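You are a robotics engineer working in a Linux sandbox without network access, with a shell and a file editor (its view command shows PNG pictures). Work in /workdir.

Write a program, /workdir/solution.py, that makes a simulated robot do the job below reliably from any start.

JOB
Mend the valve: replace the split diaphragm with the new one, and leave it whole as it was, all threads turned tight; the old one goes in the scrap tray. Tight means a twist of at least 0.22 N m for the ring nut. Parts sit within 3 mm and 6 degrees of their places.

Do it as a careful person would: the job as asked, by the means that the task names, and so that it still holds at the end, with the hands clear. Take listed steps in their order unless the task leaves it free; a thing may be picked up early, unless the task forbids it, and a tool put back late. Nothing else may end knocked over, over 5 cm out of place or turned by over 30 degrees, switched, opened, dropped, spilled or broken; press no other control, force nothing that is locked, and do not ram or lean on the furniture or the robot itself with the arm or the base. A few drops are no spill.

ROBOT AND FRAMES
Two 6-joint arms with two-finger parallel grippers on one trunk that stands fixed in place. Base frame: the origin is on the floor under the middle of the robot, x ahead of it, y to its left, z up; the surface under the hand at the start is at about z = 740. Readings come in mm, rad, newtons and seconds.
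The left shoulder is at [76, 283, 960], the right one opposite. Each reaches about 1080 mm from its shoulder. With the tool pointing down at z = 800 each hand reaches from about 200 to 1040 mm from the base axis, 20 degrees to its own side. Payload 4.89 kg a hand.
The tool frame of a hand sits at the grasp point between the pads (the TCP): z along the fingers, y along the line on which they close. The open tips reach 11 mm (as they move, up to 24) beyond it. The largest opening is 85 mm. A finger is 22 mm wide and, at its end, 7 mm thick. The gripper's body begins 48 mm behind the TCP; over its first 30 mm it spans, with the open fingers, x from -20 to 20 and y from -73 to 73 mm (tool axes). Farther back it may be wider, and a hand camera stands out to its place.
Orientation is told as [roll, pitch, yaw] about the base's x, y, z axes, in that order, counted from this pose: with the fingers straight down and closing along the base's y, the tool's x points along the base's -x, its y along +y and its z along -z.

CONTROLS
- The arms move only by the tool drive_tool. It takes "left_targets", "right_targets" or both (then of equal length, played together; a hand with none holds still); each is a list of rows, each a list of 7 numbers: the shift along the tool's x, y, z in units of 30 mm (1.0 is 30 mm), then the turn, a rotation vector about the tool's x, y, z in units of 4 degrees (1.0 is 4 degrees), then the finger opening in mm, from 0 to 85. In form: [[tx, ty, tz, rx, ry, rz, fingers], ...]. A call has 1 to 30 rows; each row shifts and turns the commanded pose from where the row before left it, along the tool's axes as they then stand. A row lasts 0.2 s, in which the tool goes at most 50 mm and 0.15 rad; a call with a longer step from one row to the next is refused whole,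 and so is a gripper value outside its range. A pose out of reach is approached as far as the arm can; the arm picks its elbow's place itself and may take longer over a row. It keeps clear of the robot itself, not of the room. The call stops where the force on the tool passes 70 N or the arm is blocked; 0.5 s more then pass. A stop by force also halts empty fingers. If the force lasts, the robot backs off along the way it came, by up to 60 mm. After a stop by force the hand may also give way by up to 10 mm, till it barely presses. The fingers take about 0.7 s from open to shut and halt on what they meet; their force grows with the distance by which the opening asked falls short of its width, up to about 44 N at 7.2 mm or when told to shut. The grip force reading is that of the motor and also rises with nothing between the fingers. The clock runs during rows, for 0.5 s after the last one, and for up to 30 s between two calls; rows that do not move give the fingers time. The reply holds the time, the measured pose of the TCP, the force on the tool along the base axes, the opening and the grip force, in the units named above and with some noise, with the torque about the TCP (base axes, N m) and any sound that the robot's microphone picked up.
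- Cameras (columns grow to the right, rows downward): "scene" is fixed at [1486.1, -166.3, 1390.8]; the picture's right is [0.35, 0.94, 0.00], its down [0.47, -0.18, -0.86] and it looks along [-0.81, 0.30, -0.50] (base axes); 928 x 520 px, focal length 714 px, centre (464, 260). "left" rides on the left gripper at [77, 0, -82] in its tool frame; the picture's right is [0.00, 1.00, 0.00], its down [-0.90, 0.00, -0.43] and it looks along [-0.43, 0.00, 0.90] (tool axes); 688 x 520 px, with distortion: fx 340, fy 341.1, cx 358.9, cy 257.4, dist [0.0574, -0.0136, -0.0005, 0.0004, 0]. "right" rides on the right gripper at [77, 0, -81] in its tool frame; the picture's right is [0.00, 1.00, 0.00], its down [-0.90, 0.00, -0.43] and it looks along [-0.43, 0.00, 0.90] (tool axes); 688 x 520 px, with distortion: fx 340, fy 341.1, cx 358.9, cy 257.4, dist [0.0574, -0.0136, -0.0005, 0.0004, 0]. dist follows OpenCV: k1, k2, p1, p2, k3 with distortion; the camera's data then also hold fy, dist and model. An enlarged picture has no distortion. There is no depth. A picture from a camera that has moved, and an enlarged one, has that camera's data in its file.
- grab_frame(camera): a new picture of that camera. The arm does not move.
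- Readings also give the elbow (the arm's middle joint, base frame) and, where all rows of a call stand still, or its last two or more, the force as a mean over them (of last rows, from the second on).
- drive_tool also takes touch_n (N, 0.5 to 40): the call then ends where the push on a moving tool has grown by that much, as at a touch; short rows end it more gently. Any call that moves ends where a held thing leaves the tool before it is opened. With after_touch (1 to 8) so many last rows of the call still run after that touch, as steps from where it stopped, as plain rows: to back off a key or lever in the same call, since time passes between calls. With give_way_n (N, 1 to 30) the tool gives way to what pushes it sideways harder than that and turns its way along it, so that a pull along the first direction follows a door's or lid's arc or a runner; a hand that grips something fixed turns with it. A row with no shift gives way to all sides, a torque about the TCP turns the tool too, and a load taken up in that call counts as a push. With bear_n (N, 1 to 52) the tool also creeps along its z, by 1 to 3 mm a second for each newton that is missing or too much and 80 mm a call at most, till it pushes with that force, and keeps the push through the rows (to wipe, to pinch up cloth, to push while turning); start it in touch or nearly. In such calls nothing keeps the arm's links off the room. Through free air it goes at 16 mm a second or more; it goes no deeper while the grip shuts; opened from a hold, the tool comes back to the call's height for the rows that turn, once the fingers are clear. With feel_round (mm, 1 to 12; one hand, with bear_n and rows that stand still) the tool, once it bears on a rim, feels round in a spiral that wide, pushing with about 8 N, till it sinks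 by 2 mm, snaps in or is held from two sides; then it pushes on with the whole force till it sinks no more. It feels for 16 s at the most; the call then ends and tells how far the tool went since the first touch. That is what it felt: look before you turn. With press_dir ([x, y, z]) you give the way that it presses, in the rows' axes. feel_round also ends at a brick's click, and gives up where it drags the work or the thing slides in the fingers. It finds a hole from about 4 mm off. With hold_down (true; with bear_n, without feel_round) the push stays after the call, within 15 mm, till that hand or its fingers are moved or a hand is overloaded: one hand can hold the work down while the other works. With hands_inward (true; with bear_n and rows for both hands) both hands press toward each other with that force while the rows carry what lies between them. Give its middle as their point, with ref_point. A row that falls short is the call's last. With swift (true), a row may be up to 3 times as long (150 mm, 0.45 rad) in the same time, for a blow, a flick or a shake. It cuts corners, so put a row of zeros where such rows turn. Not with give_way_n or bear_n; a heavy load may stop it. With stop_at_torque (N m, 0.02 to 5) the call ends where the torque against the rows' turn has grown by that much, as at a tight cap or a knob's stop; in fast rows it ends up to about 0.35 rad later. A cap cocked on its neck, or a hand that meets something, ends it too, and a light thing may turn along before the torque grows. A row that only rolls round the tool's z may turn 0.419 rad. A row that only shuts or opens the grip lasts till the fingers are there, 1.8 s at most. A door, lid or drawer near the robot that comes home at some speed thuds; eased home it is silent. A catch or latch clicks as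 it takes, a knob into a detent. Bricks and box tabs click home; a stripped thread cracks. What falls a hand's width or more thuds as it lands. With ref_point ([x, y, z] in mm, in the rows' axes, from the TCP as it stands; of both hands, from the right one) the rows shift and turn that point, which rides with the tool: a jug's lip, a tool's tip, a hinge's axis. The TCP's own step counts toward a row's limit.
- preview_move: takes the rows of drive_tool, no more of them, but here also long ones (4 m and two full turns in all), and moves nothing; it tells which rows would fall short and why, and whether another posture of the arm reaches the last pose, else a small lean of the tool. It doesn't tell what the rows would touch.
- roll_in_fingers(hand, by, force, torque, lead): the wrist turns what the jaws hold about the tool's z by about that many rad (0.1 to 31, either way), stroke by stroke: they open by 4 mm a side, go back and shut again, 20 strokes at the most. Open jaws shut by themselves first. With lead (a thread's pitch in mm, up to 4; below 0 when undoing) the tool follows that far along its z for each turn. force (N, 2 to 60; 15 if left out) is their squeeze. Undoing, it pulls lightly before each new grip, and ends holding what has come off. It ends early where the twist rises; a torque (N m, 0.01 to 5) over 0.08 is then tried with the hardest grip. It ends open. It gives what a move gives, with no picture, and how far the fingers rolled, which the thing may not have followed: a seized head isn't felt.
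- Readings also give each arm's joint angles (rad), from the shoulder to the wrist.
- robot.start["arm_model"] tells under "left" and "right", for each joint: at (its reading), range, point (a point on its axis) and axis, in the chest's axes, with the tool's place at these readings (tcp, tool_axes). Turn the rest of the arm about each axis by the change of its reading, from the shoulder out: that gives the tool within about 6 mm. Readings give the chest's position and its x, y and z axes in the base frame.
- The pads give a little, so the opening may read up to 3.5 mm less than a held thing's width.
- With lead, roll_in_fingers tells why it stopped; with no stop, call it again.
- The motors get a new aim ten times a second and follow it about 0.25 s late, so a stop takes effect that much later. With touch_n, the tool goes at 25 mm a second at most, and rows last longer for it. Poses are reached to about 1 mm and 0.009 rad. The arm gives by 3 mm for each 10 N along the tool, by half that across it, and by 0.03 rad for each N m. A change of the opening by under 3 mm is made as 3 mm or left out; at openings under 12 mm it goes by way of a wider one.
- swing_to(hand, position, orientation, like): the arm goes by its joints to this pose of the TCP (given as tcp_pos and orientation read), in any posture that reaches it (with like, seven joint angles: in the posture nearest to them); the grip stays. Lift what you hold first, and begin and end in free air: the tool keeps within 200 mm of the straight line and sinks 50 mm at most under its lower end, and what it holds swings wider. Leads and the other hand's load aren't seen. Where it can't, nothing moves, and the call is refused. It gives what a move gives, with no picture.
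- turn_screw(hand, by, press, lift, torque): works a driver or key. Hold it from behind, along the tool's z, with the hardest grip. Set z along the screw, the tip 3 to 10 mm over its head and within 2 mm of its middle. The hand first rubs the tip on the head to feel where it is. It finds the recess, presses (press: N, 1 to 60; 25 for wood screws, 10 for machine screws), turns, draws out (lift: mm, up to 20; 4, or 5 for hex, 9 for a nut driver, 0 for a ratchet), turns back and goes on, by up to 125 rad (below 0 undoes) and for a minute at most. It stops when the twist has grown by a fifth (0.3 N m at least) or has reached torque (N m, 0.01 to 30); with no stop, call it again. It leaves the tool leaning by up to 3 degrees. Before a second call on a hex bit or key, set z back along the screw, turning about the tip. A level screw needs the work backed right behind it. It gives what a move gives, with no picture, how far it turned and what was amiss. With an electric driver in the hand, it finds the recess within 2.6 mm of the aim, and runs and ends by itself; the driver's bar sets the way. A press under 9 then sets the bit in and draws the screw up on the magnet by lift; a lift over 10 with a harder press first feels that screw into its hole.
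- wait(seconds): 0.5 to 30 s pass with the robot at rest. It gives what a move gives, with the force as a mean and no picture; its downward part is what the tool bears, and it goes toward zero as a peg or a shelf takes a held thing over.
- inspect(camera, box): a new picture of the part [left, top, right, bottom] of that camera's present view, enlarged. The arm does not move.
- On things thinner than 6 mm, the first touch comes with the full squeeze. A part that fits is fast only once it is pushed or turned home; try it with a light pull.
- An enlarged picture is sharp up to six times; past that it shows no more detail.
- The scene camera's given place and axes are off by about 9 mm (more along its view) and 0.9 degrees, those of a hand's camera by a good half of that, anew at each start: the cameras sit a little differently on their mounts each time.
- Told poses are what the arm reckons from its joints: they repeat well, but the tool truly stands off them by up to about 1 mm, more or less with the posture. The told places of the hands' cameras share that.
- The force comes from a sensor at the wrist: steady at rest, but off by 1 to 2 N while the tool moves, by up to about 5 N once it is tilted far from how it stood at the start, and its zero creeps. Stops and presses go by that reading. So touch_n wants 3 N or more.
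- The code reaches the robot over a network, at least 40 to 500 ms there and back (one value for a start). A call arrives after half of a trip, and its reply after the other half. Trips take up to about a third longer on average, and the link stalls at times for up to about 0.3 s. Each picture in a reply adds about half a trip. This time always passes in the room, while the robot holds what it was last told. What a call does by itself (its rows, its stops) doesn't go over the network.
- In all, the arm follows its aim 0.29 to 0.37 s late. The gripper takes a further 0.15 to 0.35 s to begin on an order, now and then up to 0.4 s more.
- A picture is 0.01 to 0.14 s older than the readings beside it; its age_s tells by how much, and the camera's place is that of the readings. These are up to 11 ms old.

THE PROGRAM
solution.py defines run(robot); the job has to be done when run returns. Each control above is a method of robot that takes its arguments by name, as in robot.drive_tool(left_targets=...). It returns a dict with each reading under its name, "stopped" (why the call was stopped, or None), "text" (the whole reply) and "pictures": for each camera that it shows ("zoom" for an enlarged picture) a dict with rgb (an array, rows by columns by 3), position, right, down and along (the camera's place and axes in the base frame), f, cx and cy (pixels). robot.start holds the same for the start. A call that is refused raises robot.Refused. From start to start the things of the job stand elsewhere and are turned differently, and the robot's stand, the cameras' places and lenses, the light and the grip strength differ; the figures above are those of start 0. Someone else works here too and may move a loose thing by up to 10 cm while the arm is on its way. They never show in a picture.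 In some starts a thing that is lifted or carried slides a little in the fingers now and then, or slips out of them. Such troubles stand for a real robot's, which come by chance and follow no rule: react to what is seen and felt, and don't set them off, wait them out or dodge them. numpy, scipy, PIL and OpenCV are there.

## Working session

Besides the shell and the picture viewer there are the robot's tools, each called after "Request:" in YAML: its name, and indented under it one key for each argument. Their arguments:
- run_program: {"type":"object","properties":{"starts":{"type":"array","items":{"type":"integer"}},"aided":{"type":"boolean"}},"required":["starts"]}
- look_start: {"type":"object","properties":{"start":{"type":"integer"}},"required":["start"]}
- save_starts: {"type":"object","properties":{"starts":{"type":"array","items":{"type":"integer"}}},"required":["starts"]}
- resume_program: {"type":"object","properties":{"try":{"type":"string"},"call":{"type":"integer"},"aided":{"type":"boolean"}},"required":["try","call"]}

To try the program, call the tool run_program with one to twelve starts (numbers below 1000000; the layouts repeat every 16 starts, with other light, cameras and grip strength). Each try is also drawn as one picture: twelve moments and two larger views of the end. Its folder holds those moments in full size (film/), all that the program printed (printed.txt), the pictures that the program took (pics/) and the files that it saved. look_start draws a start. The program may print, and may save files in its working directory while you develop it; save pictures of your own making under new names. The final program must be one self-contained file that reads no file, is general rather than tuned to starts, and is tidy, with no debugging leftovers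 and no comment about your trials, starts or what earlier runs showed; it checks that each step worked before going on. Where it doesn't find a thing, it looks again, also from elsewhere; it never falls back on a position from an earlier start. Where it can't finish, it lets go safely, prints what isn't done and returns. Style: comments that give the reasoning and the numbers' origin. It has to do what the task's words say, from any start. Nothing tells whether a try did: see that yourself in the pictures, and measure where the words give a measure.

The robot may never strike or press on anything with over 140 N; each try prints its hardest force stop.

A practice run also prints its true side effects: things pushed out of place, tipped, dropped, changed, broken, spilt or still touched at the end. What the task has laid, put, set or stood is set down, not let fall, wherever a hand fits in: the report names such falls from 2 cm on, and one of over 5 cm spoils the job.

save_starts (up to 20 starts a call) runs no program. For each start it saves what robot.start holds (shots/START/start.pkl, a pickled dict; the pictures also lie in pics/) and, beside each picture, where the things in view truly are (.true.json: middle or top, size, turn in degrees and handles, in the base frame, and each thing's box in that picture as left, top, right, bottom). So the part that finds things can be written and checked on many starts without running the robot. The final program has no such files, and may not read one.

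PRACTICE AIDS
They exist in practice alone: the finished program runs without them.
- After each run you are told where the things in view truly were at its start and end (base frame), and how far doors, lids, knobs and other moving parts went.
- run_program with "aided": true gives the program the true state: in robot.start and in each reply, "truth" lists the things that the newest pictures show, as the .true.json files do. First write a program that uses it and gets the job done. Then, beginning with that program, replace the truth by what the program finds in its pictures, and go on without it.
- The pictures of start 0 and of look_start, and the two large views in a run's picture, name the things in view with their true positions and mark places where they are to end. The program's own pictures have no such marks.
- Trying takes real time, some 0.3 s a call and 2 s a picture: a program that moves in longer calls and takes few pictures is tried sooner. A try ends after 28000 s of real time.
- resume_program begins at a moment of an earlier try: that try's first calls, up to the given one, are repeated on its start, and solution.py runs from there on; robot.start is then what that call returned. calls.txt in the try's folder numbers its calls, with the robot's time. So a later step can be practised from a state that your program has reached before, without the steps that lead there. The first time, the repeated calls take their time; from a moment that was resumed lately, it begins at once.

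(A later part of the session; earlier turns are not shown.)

```bash
cd /workdir && ls && wc -l src/*.py && free -m
```

```text
dev
my
pics
runs
shots
solution.py
src
start0
  168 src/10_parts.py
   25 src/15_hand.py
  369 src/20_see.py
  175 src/30_arm.py
  279 src/40_bench.py
  581 src/50_job.py
 1597 total
               total        used        free      shared  buff/cache   available
Mem:            3984         343        3259          13         609        3641
Swap:              0           0           0
```

```bash
cd /workdir && cat src/10_parts.py src/15_hand.py src/20_see.py
```

```text
from collections import Counter, namedtuple
from functools import lru_cache
from itertools import islice, product

import cv2
import numpy as np
from scipy.spatial.transform import Rotation

UP = np.array([0.0, 0.0, 1.0])


def unit(v):
    return v / np.maximum(np.linalg.norm(v, axis=-1, keepdims=True), 1e-9)


def turn(vector):
    return Rotation.from_rotvec(vector).as_matrix()


def frame_about(axis):
    """A rotation matrix whose last column is the axis."""
    side = unit(np.cross([0.0, 1.0, 0.0] if abs(axis[1]) < 0.9 else [1.0, 0.0, 0.0], axis))
    return np.column_stack([side, np.cross(axis, side), axis])


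class Shape:
    """A round thing, given by its half section: corners (radius, height over its foot) that run from the
    bottom outward, up and back. A third entry gives another paint to the face that begins there."""

    CELL = 0.125
    BORDER = 12.0

    def __init__(self, paint, *corners):
        self.section = np.array([c[:2] for c in corners], float)
        self.paints = [c[2] if len(c) > 2 else paint for c in corners]
        self.radius, self.height = self.section.max(axis=0)
        size = (np.array([self.height + 2 * self.BORDER, self.radius + self.BORDER]) / self.CELL).astype(int)
        solid = np.zeros(size, np.uint8)
        cv2.fillPoly(solid, [np.round((self.section + [0, self.BORDER]) / self.CELL).astype(np.int32)], 1)
        outside, inside = (cv2.distanceTransform(mask, cv2.DIST_L2, cv2.DIST_MASK_PRECISE) for mask in (1 - solid, solid))
        self.field = (outside - inside) * self.CELL

    def distance(self, radius, height):
        """Signed distance to the surface: from the table near the shape, and straight on from the table's border."""
        rows, columns = (height + self.BORDER) / self.CELL, radius / self.CELL
        row, column = np.clip(rows, 0, self.field.shape[0] - 1), np.minimum(columns, self.field.shape[1] - 1)
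        beyond = np.hypot(rows - row, columns - column) * self.CELL
        return self.field[(row + 0.5).astype(int), (column + 0.5).astype(int)] + beyond

    def faces(self):
        """Each face of the section with its outward normal and paint."""
        for start, end, paint in zip(self.section, np.roll(self.section, -1, axis=0), self.paints):
            if start[0] > 0 or end[0] > 0:
                yield start, end, unit(np.array([end[1] - start[1], start[0] - end[0]])), paint


def diaphragm_shape(paint):
    return Shape(paint, (0, 0), (15, 0), (16.2, 1.3), (16.2, 3.7), (6.9, 3.7), (6.9, 19.4), (3, 19.4), (3, 25.8),
                 (1.8, 27), (0, 27))


# Sections in mm, measured by laying them over enlarged pictures of the parts from several sides.
CAP = Shape("red", (6.6, 0), (13.8, 0), (13.8, 12.7), (12.6, 14), (0, 14), (0, 9.4), (5.3, 9.4), (5.3, 1.4))
COIL = Shape("black", (12.1, 0), (18.8, 0), (18.8, 4, "yellow"), (18.8, 32), (18.8, 36), (12.1, 36),
             (10.9, 34.5, None), (10.9, 1.5))
NUT = Shape("grey", (23.3, 0), (26.2, 0), (26.2, 19), (11.4, 19), (11.4, 17.2, None), (21.8, 17.2, None), (21.8, 1.5))
TUBE = Shape("brass", (9.1, 0), (14.7, 0), (16.2, 1.4), (16.2, 5.5), (19.1, 5.5), (19.1, 9.4), (10.3, 9.4), (10.3, 47.4),
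             (8.9, 48.8), (5, 48.8), (5, 56.6), (3.7, 57.8), (0, 57.8), (0, 45, None), (7.4, 45, None), (7.4, 1.7))
PLUNGER = Shape("steel", (4.9, 0), (7, 0), (7, 7.7), (7, 8.5), (7, 26.4), (5.4, 28), (0, 28), (0, 8, "black"),
                (3.5, 8, "black"), (3.5, 1.4))
STACK = Shape("grey", (0, 0), (26.2, 0), (26.2, 19), (18.8, 19, "black"), (18.8, 23, "yellow"), (18.8, 51, "black"),
              (18.8, 55, "black"), (13.8, 55, "red"), (13.8, 67.7, "red"), (12.6, 69, "red"), (0, 69))  # nut, coil and cap
NECK = Shape("white", (0, 0), (20.9, 0), (20.9, 15.8), (16.8, 15.8), (16.8, 6), (0, 6))


class Body:
    """A shape with a pose: the middle of its foot and the direction of its axis."""

    def __init__(self, shape, foot, axis=UP):
        self.shape, self.foot, self.axis = shape, np.array(foot, float), np.array(axis, float)
        self.middle = self.at(shape.height / 2)
        self.tilt = np.arccos(np.clip(self.axis[2], -1, 1))
        self.top = self.middle[2] + abs(self.axis[2]) * shape.height / 2 + np.sin(self.tilt) * shape.radius

    @classmethod
    def about(cls, shape, middle, axis):
        return cls(shape, middle - axis * shape.height / 2, axis)

    def at(self, height):
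        return self.foot + height * self.axis

    def moved(self, axes, shift):
        return Body(self.shape, axes @ self.foot + shift, axes @ self.axis)

    def distance(self, points):
        offsets = points - self.foot
        height = offsets @ self.axis
        radius = np.sqrt(np.maximum(np.einsum("...i,...i", offsets, offsets) - height ** 2, 0))
        return self.shape.distance(radius, height)

    def outline(self, eye, spacing):
        """Points and tangents on the lines that can show as edges: the rims, and the flanks as seen from eye."""
        frame = frame_about(self.axis)
        points, tangents = [], []
        for radius, height in self.shape.section[self.shape.section[:, 0] > 0]:
            angles = np.linspace(0, 2 * np.pi, max(8, int(2 * np.pi * radius / spacing)), endpoint=False)
            cos, sin = np.cos(angles), np.sin(angles)
            points.append(np.column_stack([radius * cos, radius * sin, np.full_like(cos, height)]))
            tangents.append(np.column_stack([-sin, cos, 0 * cos]))
        x, y, _ = (eye - self.foot) @ frame
        for start, end, normal, _ in self.shape.faces():
            if normal[0] > 0.99 and np.hypot(x, y) > start[0]:
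                heights = np.arange(start[1] + spacing / 2, end[1], spacing)
                for side in (-1, 1):
                    angle = np.arctan2(y, x) + side * np.arccos(start[0] / np.hypot(x, y))
                    points.append(np.outer(heights, UP) + start[0] * np.array([np.cos(angle), np.sin(angle), 0]))
                    tangents.append(np.tile(UP, (len(heights), 1)))
        return self.foot + np.vstack(points) @ frame.T, np.vstack(tangents) @ frame.T

    def skin(self, spacing):
        """Points spread evenly over the surface, with their normals and paints."""
        frame = frame_about(self.axis)
        points, normals, paints = [], [], []
        for start, end, normal, paint in self.shape.faces():
            length = np.linalg.norm(end - start)
            count = int(np.pi * (start[0] + end[0]) * length / spacing ** 2) + 1
            radius, height = (start + np.outer((np.arange(count) + 0.5) / count, end - start)).T
            angles = 2.39996 * np.arange(count)  # the golden angle spreads them without a pattern
            cos, sin = np.cos(angles), np.sin(angles)
            points.append(np.column_stack([radius * cos, radius * sin, height]))
            normals.append(np.column_stack([normal[0] * cos, normal[0] * sin, np.full(count, normal[1])]))
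            paints += [paint] * count
        return self.foot + np.vstack(points) @ frame.T, np.vstack(normals) @ frame.T, np.array(paints, object)

    def surface(self, spacing):
        """Points on the rims and the faces."""
        return np.vstack([self.outline(self.foot, spacing)[0], self.skin(spacing)[0]])


class Box:
    """A block from low to high in a frame of its own (origin, axes)."""

    def __init__(self, low, high, origin=(0, 0, 0), axes=np.eye(3)):
        self.half, self.axes = np.abs(np.subtract(high, low)) / 2, axes
        self.middle = origin + axes @ np.add(low, high) / 2
        self.top = self.middle[2] + np.abs(axes[2]) @ self.half

    def distance(self, points):
        beyond = np.abs((points - self.middle) @ self.axes) - self.half
        return np.linalg.norm(np.maximum(beyond, 0), axis=-1) + np.minimum(beyond.max(axis=-1), 0)

    def surface(self, spacing):
        """Points on its faces, the corners among them."""
        ticks = [np.linspace(-1, 1, int(np.ceil(2 * h / spacing)) + 1) for h in np.maximum(self.half, 0.1)]
        grid = np.stack(np.meshgrid(*ticks), axis=-1).reshape(-1, 3)
        return self.middle + (grid[np.abs(grid).max(axis=1) == 1] * self.half) @ self.axes.T


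RAY_STEPS = np.concatenate([np.arange(0.5, 4, 0.5), np.arange(4, 70, 1.5)])


def in_sight(points, eye, bodies):
    """Which points the eye sees, with these bodies in the way."""
    rays = points[:, None] + RAY_STEPS[:, None] * unit(eye - points)[:, None]
    seen = np.ones(len(points), bool)
    for body in bodies:
        seen[seen] = body.distance(rays[seen]).min(axis=1) > -0.3
    return seen


def tip_reach(opening):
    """How far the fingertips stand beyond the TCP: they swing on 57 mm links, from 11 mm open to 24 mm shut."""
    return 11 + 0.94 * (np.sqrt(57.1 ** 2 - (opening / 2 - 4.9) ** 2) - 43)


def finger_boxes(opening, origin=(0, 0, 0), axes=np.eye(3)):
    """Both fingers in the tool frame: pad, back and links, measured from pictures of the gripper."""
    y, z = opening / 2, tip_reach(opening)
    blocks = [(11, y, y + 7, z - 37, z), (11, y + 7, y + 13.5, z - 37, z - 6), (14, y + 7, y + 21, z - 40, z - 28),
              (14, y + 4, y + 29, z - 56, z - 38), (19.5, y + 6, y + 20, -60, z - 40)]
    return [Box((-x, side * y0, z0), (x, side * y1, z1), origin, axes) for x, y0, y1, z0, z1 in blocks for side in (-1, 1)]


CAMERA = np.array([77.0, 0.0, -82.0])  # in the tool frame, as the task tells it
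# The rest of the hand in the tool frame: palm with links, housing, camera with its bracket, and the box opposite.
HAND_BOXES = [Box((-20, -73, -100), (20, 73, -48)), Box((-38, -38, -200), (38, 38, -85)),
              Box((38, -24, -125), (97, 24, -81)), Box((-54, -18, -120), (-31, 18, -80))]


@lru_cache(maxsize=None)
def hand_points(opening):
    """Points all over the hand in the tool frame, densest on the fingers."""
    return np.vstack([box.surface(6) for box in finger_boxes(opening)] + [box.surface(14) for box in HAND_BOXES])


# A paint's colour next to the table's, which cancels the light and the camera's cast: the logarithms of red over
# green, blue over green and brightness, as (mean, spread), sampled from pictures of the parts.
PAINTS = {
    "table": ((0.0, 0.0, -0.1), (0.06, 0.06, 0.5)),
    "red": ((1.2, -0.22, -0.7), (0.32, 0.16, 0.8)),
    "yellow": ((0.3, -1.15, -0.5), (0.12, 0.32, 0.7)),
    "brass": ((0.35, -1.0, -0.7), (0.15, 0.32, 0.8)),
    "brown": ((0.38, -0.41, -0.9), (0.09, 0.11, 0.5)),
    "blue": ((-0.42, 0.42, -0.5), (0.18, 0.14, 0.7)),
    "grey": ((0.12, -0.11, -0.55), (0.05, 0.05, 0.45)),
    "black": ((0.14, -0.13, -1.1), (0.09, 0.09, 0.45)),
    "steel": ((0.15, -0.17, 0.0), (0.06, 0.07, 0.7)),
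    "white": ((0.16, -0.21, 0.2), (0.08, 0.09, 0.4)),
}
FAINT_EDGE = 80  # a step of 8 % in colour: well over the grain, and about what a crease in one paint shows
UNSEEN = 0.25  # the vote of what is hidden or outside the picture: neither for nor against
HEADINGS = 8  # directions into which the coarse search sorts edges


class View:
    """A picture without distortion, with the camera's place. mount is what is known of the camera's error:
    a shift (mm) and a turn (rad) in its own axes."""

    def __init__(self, picture, mount, table_colour=None):
        self.rgb, self.table_colour = picture["rgb"], table_colour
        self.usable = np.ones(self.rgb.shape[:2], np.uint8)
        self.focal = np.array([picture["f"], picture.get("fy", picture["f"])])
        self.centre = np.array([picture["cx"], picture["cy"]])
        if picture.get("dist") is not None:
            matrix = np.array([[self.focal[0], 0, self.centre[0]], [0, self.focal[1], self.centre[1]], [0, 0, 1]])
            self.rgb, self.usable = (cv2.undistort(i, matrix, np.array(picture["dist"])) for i in (self.rgb, self.usable))
        self.usable = cv2.erode(self.usable, np.ones((7, 7), np.uint8), borderValue=0)
        told = np.column_stack([picture["right"], picture["down"], picture["along"]])
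        self.told = np.array(picture["position"], float), Rotation.from_matrix(told).as_matrix()
        self.correct(mount)
        self.expect([])

    def expect(self, things):
        """Marks where things show that aren't looked for."""
        self.known, self._maps = cv2.dilate(self.covered_by(things), np.ones((5, 5))), {}

    def correct(self, mount):
        self.eye = self.told[0] + self.told[1] @ mount[:3]
        self.axes = self.told[1] @ turn(mount[3:])

    def project(self, points):
        local = (points - self.eye) @ self.axes
        return local[..., :2] / np.maximum(local[..., 2:], 5.0) * self.focal + self.centre

    def scale(self, point):
        """Pixels per mm at a point."""
        return self.focal[0] / max((point - self.eye) @ self.axes[:, 2], 50.0)

    def cast(self, pixels, z):
        """Where the rays through these pixels meet the level z."""
        flat = (np.asarray(pixels, float) - self.centre) / self.focal
        rays = np.concatenate([flat, np.ones_like(flat[..., :1])], axis=-1) @ self.axes.T
        return self.eye + rays * (z - self.eye[2]) / np.minimum(rays[..., 2:], -1e-6)

    def index(self, pixels):
        """Rows and columns of these pixels; those outside land on the border, which is never usable."""
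        height, width = self.usable.shape
        return (np.clip(pixels[..., 1] + 0.5, 0, height - 1).astype(int),
                np.clip(pixels[..., 0] + 0.5, 0, width - 1).astype(int))

    def shows(self, pixels):
        return self.usable[self.index(pixels)] > 0

    def covered_by(self, things):
        """The pixels within the outlines of these boxes or bodies."""
        mask = np.zeros_like(self.usable)
        for thing in things:
            cv2.fillConvexPoly(mask, cv2.convexHull(np.rint(self.project(thing.surface(15))).astype(np.int32)), 1)
        return mask

    def colour_at(self, points):
        pixels = self.project(points)
        return np.median(self.rgb[self.index(pixels[self.shows(pixels)])], axis=0)

    def paint(self, name):
        """For each pixel, how well it matches the paint, from 0 to 1; half of that where a known thing shows."""
        if "tint" not in self._maps:
            soft = cv2.GaussianBlur(self.rgb.astype(np.float32), (0, 0), 1.2)
            red, green, blue = cv2.split(np.log((soft + 8) / np.float32(self.table_colour + 8)))
            self._maps["tint"] = np.dstack([red - green, blue - green, (red + green + blue) / 3])
        if name not in self._maps:
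            mean, spread = np.float32(PAINTS[name])
            match = np.exp(-0.25 * (((self._maps["tint"] - mean) / spread) ** 2).sum(axis=2))
            self._maps[name] = match * self.usable / (1 + self.known)
        return self._maps[name]

    def slopes(self, blur):
        """The colour's change along columns and rows, in thousandths and scaled so that a step reads the same at
        any blur. Logarithms make an edge in the shade count like one in the light."""
        blur = min((1, 1.6, 2.4, 3.6), key=lambda level: abs(level - blur))
        if blur not in self._maps:
            soft = cv2.GaussianBlur(np.log(self.rgb.astype(np.float32) + 25), (0, 0), blur)
< truncated lines 293-305 >
...3)
                maps.append(np.uint8(100 * np.where(self.usable, votes, np.float32(UNSEEN)) + 0.5))
            self._maps[key] = np.array(maps)
        return self._maps[key]

    def normals(self, points, tangents):
        along = unit(self.project(points + 0.1 * tangents) - self.project(points))
        return np.column_stack([along[:, 1], -along[:, 0]])

    def edges_of(self, body, others, spacing):
        """The body's visible edge points and their tangents; where edges coincide in the picture, one is kept."""
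        points, tangents = body.outline(self.eye, spacing)
        seen = np.flatnonzero(in_sight(points, self.eye, [body, *others]))
        cells = np.floor(self.project(points[seen]) / (0.6 * spacing * self.scale(body.middle)))
        seen = seen[np.unique(cells @ [1, 1e4], return_index=True)[1]]
        return points[seen], tangents[seen]

    def faces_of(self, body, others, spacing):
        """Points on the body's visible faces, by paint."""
        points, normals, paints = body.skin(spacing)
        seen = (unit(self.eye - points) * normals).sum(axis=1) > 0.45
        seen[seen] = in_sight(points[seen], self.eye, [body, *others])
        return {paint: points[seen & (paints == paint)] for paint in set(paints[seen]) - {None}}

    def likeness(self, edges, faces, shifts, slack):
        """How well edges (points, tangents) and painted faces show in the picture under each of the shifts."""
        middle = np.median(shifts, axis=0)
        normals = self.normals(edges[0] + middle, edges[1])
        headings = np.rint(np.arctan2(normals[:, 1], normals[:, 0]) / np.pi * HEADINGS).astype(int) % HEADINGS
        maps = self.edge_maps(slack * self.scale(middle + edges[0].mean(axis=0)))
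        score = maps[(headings, *self.index(self.project(shifts[:, None] + edges[0])))].mean(axis=1) / 100
        count = sum(map(len, faces.values()))
        for paint, points in faces.items():
            score += 0.6 * self.paint(paint)[self.index(self.project(shifts[:, None] + points))].sum(axis=1) / count
        return score

    def patches(self, paint, z, area):
        """The middles, cast onto the level z, of the patches of a paint that have about this area (mm2), best first."""
        mask = cv2.morphologyEx(np.uint8(self.paint(paint) > 0.5), cv2.MORPH_CLOSE, np.ones((3, 3)))
        _, _, stats, middles = cv2.connectedComponentsWithStats(mask)
        places = self.cast(middles[1:], z)
        misfit = np.abs(np.log(stats[1:, cv2.CC_STAT_AREA] / np.array([self.scale(p) ** 2 for p in places]) / area))
        return [places[i] for i in np.argsort(misfit) if misfit[i] < 2]


def step_across(dx, dy, nx, ny):
    """The colour step across an edge with this normal; a step along it counts against it."""
    across, along = dx * nx + dy * ny, dy * nx - dx * ny
    across, along = (np.sqrt(np.einsum("...i,...i", step, step)) for step in (across, along))
    return np.maximum(across - 1.5 * along, 0)


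def edge_vote(step):
    return step ** 2 / (step ** 2 + FAINT_EDGE ** 2)


def edge_equations(view, body, others, reach):
    """Searches across each of the body's edges for the picture's, within about reach (mm). Returns how each edge
    point moves with the body's shift and turn and with the camera's, how far it should move, and its weight."""
    points, tangents = view.edges_of(body, others, 1.5)
    keep = view.shows(view.project(points))
    if keep.sum() < 5:
        return np.zeros((0, 12)), np.zeros(0), np.zeros(0)
    points, normals = points[keep], view.normals(points[keep], tangents[keep])
    scale = view.scale(body.middle)
    spread = max(reach * scale, 1.0)
    ticks, tick = np.linspace(-3 * spread, 3 * spread, 31, retstep=True)
    pixels = np.float32(view.project(points)[:, None] + ticks[:, None] * normals[:, None])
    dx, dy = (cv2.remap(slope, pixels, None, cv2.INTER_LINEAR) for slope in view.slopes(spread / 3))
    steps = step_across(dx, dy, normals[:, None, :1], normals[:, None, 1:])
    before, here, after = steps[:, :-2], steps[:, 1:-1], steps[:, 2:]
    peak = (here > before) & (here >= after)
    offsets = ticks[1:-1] + peak * tick * 0.5 * (after - before) / np.maximum(2 * here - before - after, 1e-6)
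    votes = peak * edge_vote(here) * np.exp(-0.5 * (offsets / spread) ** 2)
    best = np.arange(len(points)), votes.argmax(axis=1)
    local = (points - view.eye) @ view.axes
    pull = normals * view.focal / local[:, 2:]
    pull = np.column_stack([pull, -(pull * local[:, :2]).sum(axis=1) / local[:, 2]]) / scale
    world = pull @ view.axes.T
    rates = np.hstack([world, np.cross(points - body.middle, world), -pull, -np.cross(local, pull)])
    return rates, offsets[best] / scale, votes[best]


def solve_step(equations, columns, reach, spreads, so_far):
    """The least-squares step for these columns of the edge equations, given how far each may stray in all."""
    rates, offsets, weights = (np.concatenate(part) for part in zip(*equations))
    weighted = rates[:, columns].T * weights / (3 * reach) ** 2  # neighbouring points err together
    stiffness = 1 / np.square(spreads)
    return np.linalg.solve(weighted @ rates[:, columns] + np.diag(stiffness), weighted @ offsets - stiffness * so_far)


class Match:
    """A body laid onto the edges in some views. shift (mm) and tilt (rad) tell how far the guess may be off.
    support is the share of its edges that show, colour how well its paints do, and score ranks rival poses."""

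    def __init__(self, body, views, others, shift=(10, 10, 10), tilt=0.4):
        moved = np.zeros(6)
        for reach in (2, 1.5, 1.2, 1, 0.7, 0.5, 0.35, 0.35):
            equations = [edge_equations(view, body, others, reach) for view in views]
            step = solve_step(equations, slice(6), reach, [*shift, tilt, tilt, tilt], moved)
            moved += step
            body = Body.about(body.shape, body.middle + step[:3], turn(step[3:]) @ body.axis)
        votes = np.concatenate([weights for _, _, weights in equations])
        paints = [np.zeros(0)]
        for view in views:
            for paint, points in view.faces_of(body, others, 2.5).items():
                pixels = view.project(points)
                paints.append(view.paint(paint)[view.index(pixels[view.shows(pixels)])])
        paints = np.concatenate(paints)
        self.body = body
        self.support = votes.sum() / max(len(votes), 25 * len(views))
        self.colour = paints.sum() / max(len(paints), 5)
        # A pose that explains more edges beats one that merely claims fewer.
        self.score = (votes - 0.3).sum() * (0.3 + self.colour)
        # In a close view, true poses have a support of 0.55 to 0.9 and chance ones of under 0.4.
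        self.good = self.support > 0.47 and self.colour > 0.2
        self.likely = self.support > 0.33 and self.colour > 0.2


def grid(centre, radius, step):
    """Points of the plane within radius of a centre."""
    ticks = np.arange(-(radius // step), radius // step + 1) * step
    points = np.stack(np.meshgrid(ticks, ticks), axis=-1).reshape(-1, 2)
    return points[np.linalg.norm(points, axis=1) <= radius] + centre[:2]


def level_grid(centre, radius, step):
    """Points in space, level with a centre and within radius of it."""
    return np.insert(grid(centre, radius, step), 2, centre[2], axis=1)


def search(shape, views, places, axes, ground, slack, count):
    """The likeliest bodies with their middle over one of the places and one of the axes, resting on the ground
    (a function that gives the height under points)."""
    found = []
    spacing = max(shape.radius, shape.height / 2) / 4
    for axis in axes:
        body = Body.about(shape, np.zeros(3), axis)
        hull = body.surface(1.5 * spacing)
        under = hull[:, :2] - 2 * unit(hull[:, :2])  # 2 mm slimmer, or what lies against a wall would land on top of it
        middles = np.column_stack([places, (ground(places[:, None] + under) - hull[:, 2]).max(axis=1)])
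        body = Body.about(shape, np.median(middles, axis=0), axis)
        scores = sum(view.likeness(view.edges_of(body, (), spacing), view.faces_of(body, (), spacing),
                                   middles - body.middle, slack) for view in views)
        for _ in range(min(count, 3)):
            best = scores.argmax()
            found.append((scores[best], Body.about(shape, middles[best], axis)))
            scores[np.linalg.norm(places - places[best], axis=1) < 3 * slack] = 0
    return [body for _, body in sorted(found, key=lambda entry: -entry[0])[:count]]


def directions(tilts):
    """Unit vectors at these tilts (degrees) from upright, about 20 degrees apart all round."""
    return [np.array([np.sin(tilt) * np.cos(angle), np.sin(tilt) * np.sin(angle), np.cos(tilt)])
            for tilt in np.radians(tilts)
            for angle in np.linspace(0, 2 * np.pi, max(1, round(18 * np.sin(tilt))), endpoint=False)]


def best_match(shape, views, places, axes, ground, others):
    """The pose that suits the views best: a coarse search, a finer one round each of its likeliest finds
    (either way up, since the ends of some parts look alike), and then the edge fit."""
    guesses = search(shape, views, places, axes, ground, 2.5, 14)
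    if len(axes) == 1:
        guesses = search(shape, views, grid(guesses[0].middle, 4, 1), axes, ground, 1, 1)
        return Match(guesses[0], views, others, (5, 5, 1.5), 0.03)
    matches = []
    for guess in guesses + [Body.about(shape, g.middle, -g.axis) for g in guesses[:3]]:
        sides = frame_about(guess.axis)[:, :2]
        near = [unit(guess.axis + sides @ offset) for offset in grid(np.zeros(2), 0.21, 0.1)]
        guess, = search(shape, views, grid(guess.middle, 5, 1), near, ground, 1, 1)
        matches.append(Match(guess, views, others, (3, 3, 3), 0.1))
    return max(matches, key=lambda match: match.score)


class Sketch:
    """A larger thing that stands flat on the table, known by one rectangle of it (corners in its own frame), the
    paint inside that, the boxes that it fills, and the yaws (degrees) that it may have."""

    def __init__(self, corners, paint, boxes, yaws):
        corners = np.array(corners, float)
        sides = np.roll(corners, -1, axis=0) - corners
        along = np.linspace(0.1, 0.9, 12)[:, None, None]
        self.points, self.tangents = (corners + along * sides).reshape(-1, 3), np.tile(unit(sides), (12, 1))
        self.faces = {paint: self.points + 3 * np.roll(self.tangents, -1, axis=0)}
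        self.blocks, self.yaws = boxes, np.radians(yaws)
        self.place, self.yaw = None, 0.0

    def boxes(self):
        axes = turn(self.yaw * UP)
        return [Box(-b.half, b.half, self.place + axes @ b.middle, axes @ b.axes) for b in self.blocks]

    def best(self, view, centre, radius, yaws, slack):
        """The best of a grid of places and yaws, as (score, place, yaw)."""
        places, found = level_grid(centre, radius, slack), []
        for yaw in yaws:
            axes = turn(yaw * UP)
            faces = {paint: points @ axes.T for paint, points in self.faces.items()}
            scores = view.likeness((self.points @ axes.T, self.tangents @ axes.T), faces, places, 1.5 * slack)
            shown = view.shows(view.project(places[:, None] + self.points @ axes.T)).mean(axis=1)
            scores += (0.75 - UNSEEN) * (1 - shown)  # the arm may hide a good part of it, which then scores middling
            scores -= 0.01 * np.linalg.norm(places - centre, axis=1) / radius  # where nothing shows, it stays put
            found.append((scores.max(), places[scores.argmax()], yaw))
        return max(found, key=lambda entry: entry[0])

    def near(self, view, place, yaw, slack):
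        """The best pose within six times slack (mm) of this one."""
        spread = 3 * slack / np.linalg.norm(self.points[:, :2], axis=1).max()
        return self.best(view, place, 6 * slack, yaw + spread * np.array([0, -1, 1, -2, 2, -3, 3]) / 3, slack)

    def watch(self, view, leads, radius, slack):
        """Looks for it round the leads, and takes the new pose if that shows clearly, and better than the old.
        A full view scores about 1.3: up to 1 for its edges and 0.6 for its paint."""
        old = 0 if self.place is None else self.near(view, self.place, self.yaw, slack)[0]
        rough = sorted((self.best(view, lead, radius, self.yaws, 3 * slack) for lead in leads), key=lambda entry: -entry[0])
        score, place, yaw = max((self.near(view, *entry[1:], slack) for entry in rough[:6]), key=lambda entry: entry[0],
                                default=(0, None, None))
        if score > max(0.9, old + 0.12):
            self.place, self.yaw = place, yaw

    def sharpen(self, view):
        """Corrects its pose from a closer view, which may show only a part of it."""
        if self.place is not None:
            score, place, yaw = self.near(view, self.place, self.yaw, 2.5)
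            if score > 0.8:
                _, self.place, self.yaw = self.near(view, place, yaw, 1)


def leaflet_sketch():
    """An A3 sheet (420 by 297 mm) on a card stand. It faces its own -y and leans back from its lower edge."""
    lean = np.radians(26.5)
    back, top = 297 * np.sin(lean), 297 * np.cos(lean)
    boxes = [Box((-210, 0, 0), (210, 6, 297), axes=turn([-lean, 0, 0])), Box((-210, 0, 0), (210, 195, 5))]
    sketch = Sketch([(-210, 0, 0), (210, 0, 0), (210, back, top), (-210, back, top)], "white", boxes, range(-66, 67, 3))
    # The table that shows in front of it and beside it tells its edges from the lines that are printed on it.
    beside = [np.linspace((x, 0, 0), (x, back / 3, top / 3), 8) for x in (-216, 216)]
    sketch.faces["table"] = np.vstack([np.linspace((-200, -4, 0), (200, -4, 0), 24), *beside])
    return sketch


def tray_sketch():
    """The scrap tray: 110 by 85 mm and 22 high, with a floor of 4 mm and walls of 3."""
    walls = [Box((52 * s, -42.5, 0), (55 * s, 42.5, 22)) for s in (-1, 1)]
    walls += [Box((-55, 39.5 * s, 0), (55, 42.5 * s, 22)) for s in (-1, 1)]
    return Sketch([(-55, -42.5, 22), (55, -42.5, 22), (55, 42.5, 22), (-55, 42.5, 22)], "red",
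                  [Box((-55, -42.5, 0), (55, 42.5, 4)), *walls], range(-90, 90, 8))


def base_sketch():
    """The valve's plate and housing about its axis, with the inlet and the hose barb as one bar through it."""
    return Sketch([(-70, -42, 3), (70, -42, 3), (70, 42, 3), (-70, 42, 3)], "steel",
                  [Box((-70, -42, 0), (70, 42, 3)), Box((-32, -23, 0), (32, 23, 42)), Box((-62, -10, 12), (62, 10, 32))],
                  range(-90, 90, 2))


def best_along(body, way, shifts, views, others, play):
    """The best match among these shifts of a body along one way, for a body that has play (mm) across it."""
    return max((Match(Body(body.shape, body.foot + shift * way, body.axis), views, others, (play, play, 3), 0.03 * play)
                for shift in shifts), key=lambda match: match.score)
```

```bash
cd /workdir && sed -n 95,118p src/20_see.py; cat src/30_arm.py
```

```text
        """The colour's change along columns and rows, in thousandths and scaled so that a step reads the same at
        any blur. Logarithms make an edge in the shade count like one in the light."""
        blur = min((1, 1.6, 2.4, 3.6), key=lambda level: abs(level - blur))
        if blur not in self._maps:
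            soft = cv2.GaussianBlur(np.log(self.rgb.astype(np.float32) + 25), (0, 0), blur)
            self._maps[blur] = [np.int16(cv2.Sobel(soft, -1, *d, scale=2500 * blur / 8)) for d in ((1, 0), (0, 1))]
        return self._maps[blur]

    def edge_maps(self, slack):
        """For each heading and pixel, whether an edge of that heading passes within slack pixels, in per cent."""
        key = ("edges", max(1, round(slack)))
        if key not in self._maps:
            dx, dy = map(np.float32, self.slopes(min(slack / 3, 1.6)))
            disc = cv2.getStructuringElement(cv2.MORPH_ELLIPSE, (key[1] | 1,) * 2)
            maps = []
            for angle in np.arange(HEADINGS) * np.pi / HEADINGS:
                votes = edge_vote(step_across(dx, dy, float(np.cos(angle)), float(np.sin(angle))) / 2)
                votes = cv2.GaussianBlur(cv2.dilate(votes, disc), (0, 0), key[1] / 3)
                maps.append(np.uint8(100 * np.where(self.usable, votes, np.float32(UNSEEN)) + 0.5))
            self._maps[key] = np.array(maps)
        return self._maps[key]

    def normals(self, points, tangents):
        along = unit(self.project(points + 0.1 * tangents) - self.project(points))


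class Setback(Exception):
    """A step didn't work out. The job looks again and carries on from what it then sees."""


class Slipped(Setback):
    pass


def make_pose(place, yaw=0.0, lean=0.0):
    """A pose of the tool: place of the TCP, yaw, and lean about the line on which the fingers close, which stays
    level. A lean above zero lifts the camera."""
    return np.array([*place, yaw, lean], float)


def raised(pose, by):
    return pose + [0, 0, by, 0, 0]


def tool_axes(pose):
    (cy, cl), (sy, sl) = np.cos(pose[3:]), np.sin(pose[3:])
    return np.array([[-cy * cl, -sy, -cy * sl], [-sy * cl, cy, -sy * sl], [sl, 0, -cl]])


def wrapped(angle):
    return (angle + np.pi) % (2 * np.pi) - np.pi


def steps_between(start, end, shift, twist):
    """Poses from start (left out) to end, at most shift mm and twist rad apart."""
    count = max(np.linalg.norm(end[:3] - start[:3]) / shift, np.linalg.norm(end[3:] - start[3:]) / twist)
    return list(np.linspace(start, end, int(np.ceil(count - 0.05)) + 1)[1:])


class Links:
    """Where the arm's links are for a pose of the tool, in closed form, with the lengths from its model."""

    RADIUS = 48  # of the wrist's housings, which are thicker than the forearm

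    def __init__(self, start, side):
        model, chest = start["arm_model"][side], np.array(start["chest position"])
        point, axis, tcp = np.array(model["point"]) + chest, np.array(model["axis"]), np.array(model["tcp"]) + chest
        wrist = point[5] + ((point[6] - point[5]) @ axis[5]) * axis[5]
        self.shoulder = point[0]
        self.upper, self.fore = (np.linalg.norm(np.cross(point[b] - point[a], axis[1])) for a, b in ((1, 3), (3, 4)))
        self.aside = (point[0] - wrist) @ axis[1]
        self.wrist, self.tool = np.linalg.norm(wrist - point[5]), np.linalg.norm(tcp - wrist)
        self.roll_range = model["range"][6][1]

    def facing(self, pose):
        x, y, _ = pose[:3] - self.tool * tool_axes(pose)[:, 2] - self.shoulder
        return np.arctan2(y, x) + np.arcsin(np.clip(self.aside / np.hypot(x, y), -1, 1))

    def points(self, pose):
        """Points along the forearm and the wrist, or None where the pose is out of reach."""
        facing, (_, across, along) = self.facing(pose), tool_axes(pose).T
        normal = np.array([-np.sin(facing), np.cos(facing), 0])
        link = unit(np.cross(along, normal))
        roll = np.arctan2(-across @ link, across @ np.cross(link, along))
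        wrist = pose[:3] - self.tool * along
        knuckle = wrist - self.wrist * link
        end = knuckle + self.aside * normal
        span = np.linalg.norm(end - self.shoulder)
        # 6 mm short of the stretched arm, where it still follows well, and 0.15 rad short of the wrist's stop.
        if not 250 < span < self.upper + self.fore - 6 or max(abs(roll), abs(pose[3] - facing)) > self.roll_range - 0.15:
            return None
        way = (end - self.shoulder) / span
        out = (self.upper ** 2 - self.fore ** 2 + span ** 2) / (2 * span)
        elbow = self.shoulder + out * way + np.sqrt(self.upper ** 2 - out ** 2) * np.cross(way, normal)
        corners = [elbow, end, end + 20 * normal, knuckle, wrist, wrist - 15 * along, wrist + 60 * along]
        return np.vstack([np.linspace(a, b, 8) for a, b in zip(corners, corners[1:])])

    def reaches(self, pose):
        return self.points(pose) is not None


GIVE = 0.8  # mm for each newton: how far the stretched arm lags behind its command when it pushes or pulls


class Arm:
    """Turns poses into the rows of drive_tool. Rows are steps from the commanded pose, which the robot doesn't tell,
    so the arm reckons it (aim) and takes the measured pose for it wherever the two are known to agree."""

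    def __init__(self, robot, side):
        self.robot, self.side, self.links = robot, side, Links(robot.start, side)
        self.opening, self.load = 85.0, None  # load: the held body in the tool frame
        self.read(robot.start, sync=True)

    def read(self, reply, sync=False):
        self.stopped = reply["stopped"]
        self.place = np.array(reply[self.side + "_tcp_pos"], float)
        self.axes = Rotation.from_euler("xyz", reply[self.side + "_orientation"]).as_matrix() @ np.diag([-1, 1, -1])
        self.width = reply[self.side + "_grip_width"]
        # A pose out of reach isn't reported as a stop, but it leaves the command where the hand is.
        give = GIVE * np.linalg.norm(reply[self.side + "_ft_force"])
        self.astray = not sync and np.linalg.norm(self.place - self.aim[0]) > 5 + give
        if sync or self.stopped or self.astray:
            self.aim = self.place, self.axes
        if self.load is not None and (self.width < 2 or "left the tool" in (self.stopped or "")):
            self.load = None
            raise Slipped("it slipped out of the fingers")

    @property
    def pose(self):
        place, axes = self.aim
        pose = make_pose(place, np.arctan2(-axes[0, 1], axes[1, 1]), np.arctan2(axes[2, 0], -axes[2, 2]))
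        facing = self.links.facing(pose)
        pose[3] = facing + wrapped(pose[3] - facing)
        return pose

    def held(self):
        return self.load.moved(self.axes, self.place)

    def drive(self, poses, **options):
        """One row for each pose. Tells whether all of them ran."""
        for first in range(0, len(poses), 30):
            rows = []
            for pose in poses[first:first + 30]:
                (place, axes), self.aim = self.aim, (pose[:3], tool_axes(pose))
                twist = Rotation.from_matrix(axes.T @ self.aim[1]).as_rotvec(degrees=True)
                rows.append([float(v) for v in (*(pose[:3] - place) @ axes / 30, *twist / 4, self.opening)])
            self.read(self.robot.drive_tool(**{self.side + "_targets": rows}, **options))
            if self.stopped or self.astray:
                return False
        return True

    def move(self, *path):
        """Through free air; gently with a load. The arm only corrects errors of over a millimetre, so the last 3 mm
        are two short rows downward, after which it stands within half a millimetre of its command."""
        shift, twist = (40, 0.13) if self.load is None else (16, 0.09)
        poses, goal = [self.pose], path[-1]
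        for pose in [*path[:-1], raised(goal, 3)]:
            leg = steps_between(poses[-1], pose, shift, twist)
            poses += leg + leg[-1:] * 2  # the arm lags by two rows, and would cut the corner
        if not self.drive(poses[1:] + [raised(goal, 1.5), goal]):
            raise Setback("the hand was stopped on its way")
        self.aim = self.place, self.axes

    def settle(self, pose):
        """Corrects what is left of the way to a pose that has to be met closely."""
        for _ in range(3):
            if np.linalg.norm(self.place[:2] - pose[:2]) > 0.3 or np.abs(self.pose - pose)[3:].max() > 0.004:
                self.move(pose)

    def feel_to(self, goal, force, row=1.5):
        """Goes toward the goal until it meets this force. Tells whether it did. A stop takes 0.25 s, so the length
        of a row sets how far the force overshoots: by about 3 N for each mm."""
        return not self.drive(steps_between(self.pose, goal, row, 0.05) + [goal], touch_n=force)

    def touch_down(self, goal, force, row=1.5):
        """As feel_to, but since the force reading wanders, a touch counts only if it comes again at the same place."""
        last = None
        while self.feel_to(goal, force, row):
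            if last is not None and last - self.place[2] < 0.7:
                return True
            last = self.place[2]
        return False

    def feel_round(self):
        """Circles a held part on the rim that it has met, till it sinks in."""
        rows = {self.side + "_targets": [[0] * 6 + [self.opening]] * 5}
        self.read(self.robot.drive_tool(**rows, bear_n=12, feel_round=3), sync=True)

    def set_fingers(self, opening):
        self.opening = float(min(opening, 85))
        if opening > 0:
            self.load = None
        self.read(self.robot.drive_tool(**{self.side + "_targets": [[0] * 6 + [self.opening]] * 2}))

    def roll(self, **options):
        """Turns what is between the fingers, stroke by stroke. Tells why that ended, if not for want of strokes."""
        self.load = None
        self.read(self.robot.roll_in_fingers(hand=self.side, force=30, **options), sync=True)
        return self.stopped or ""
```

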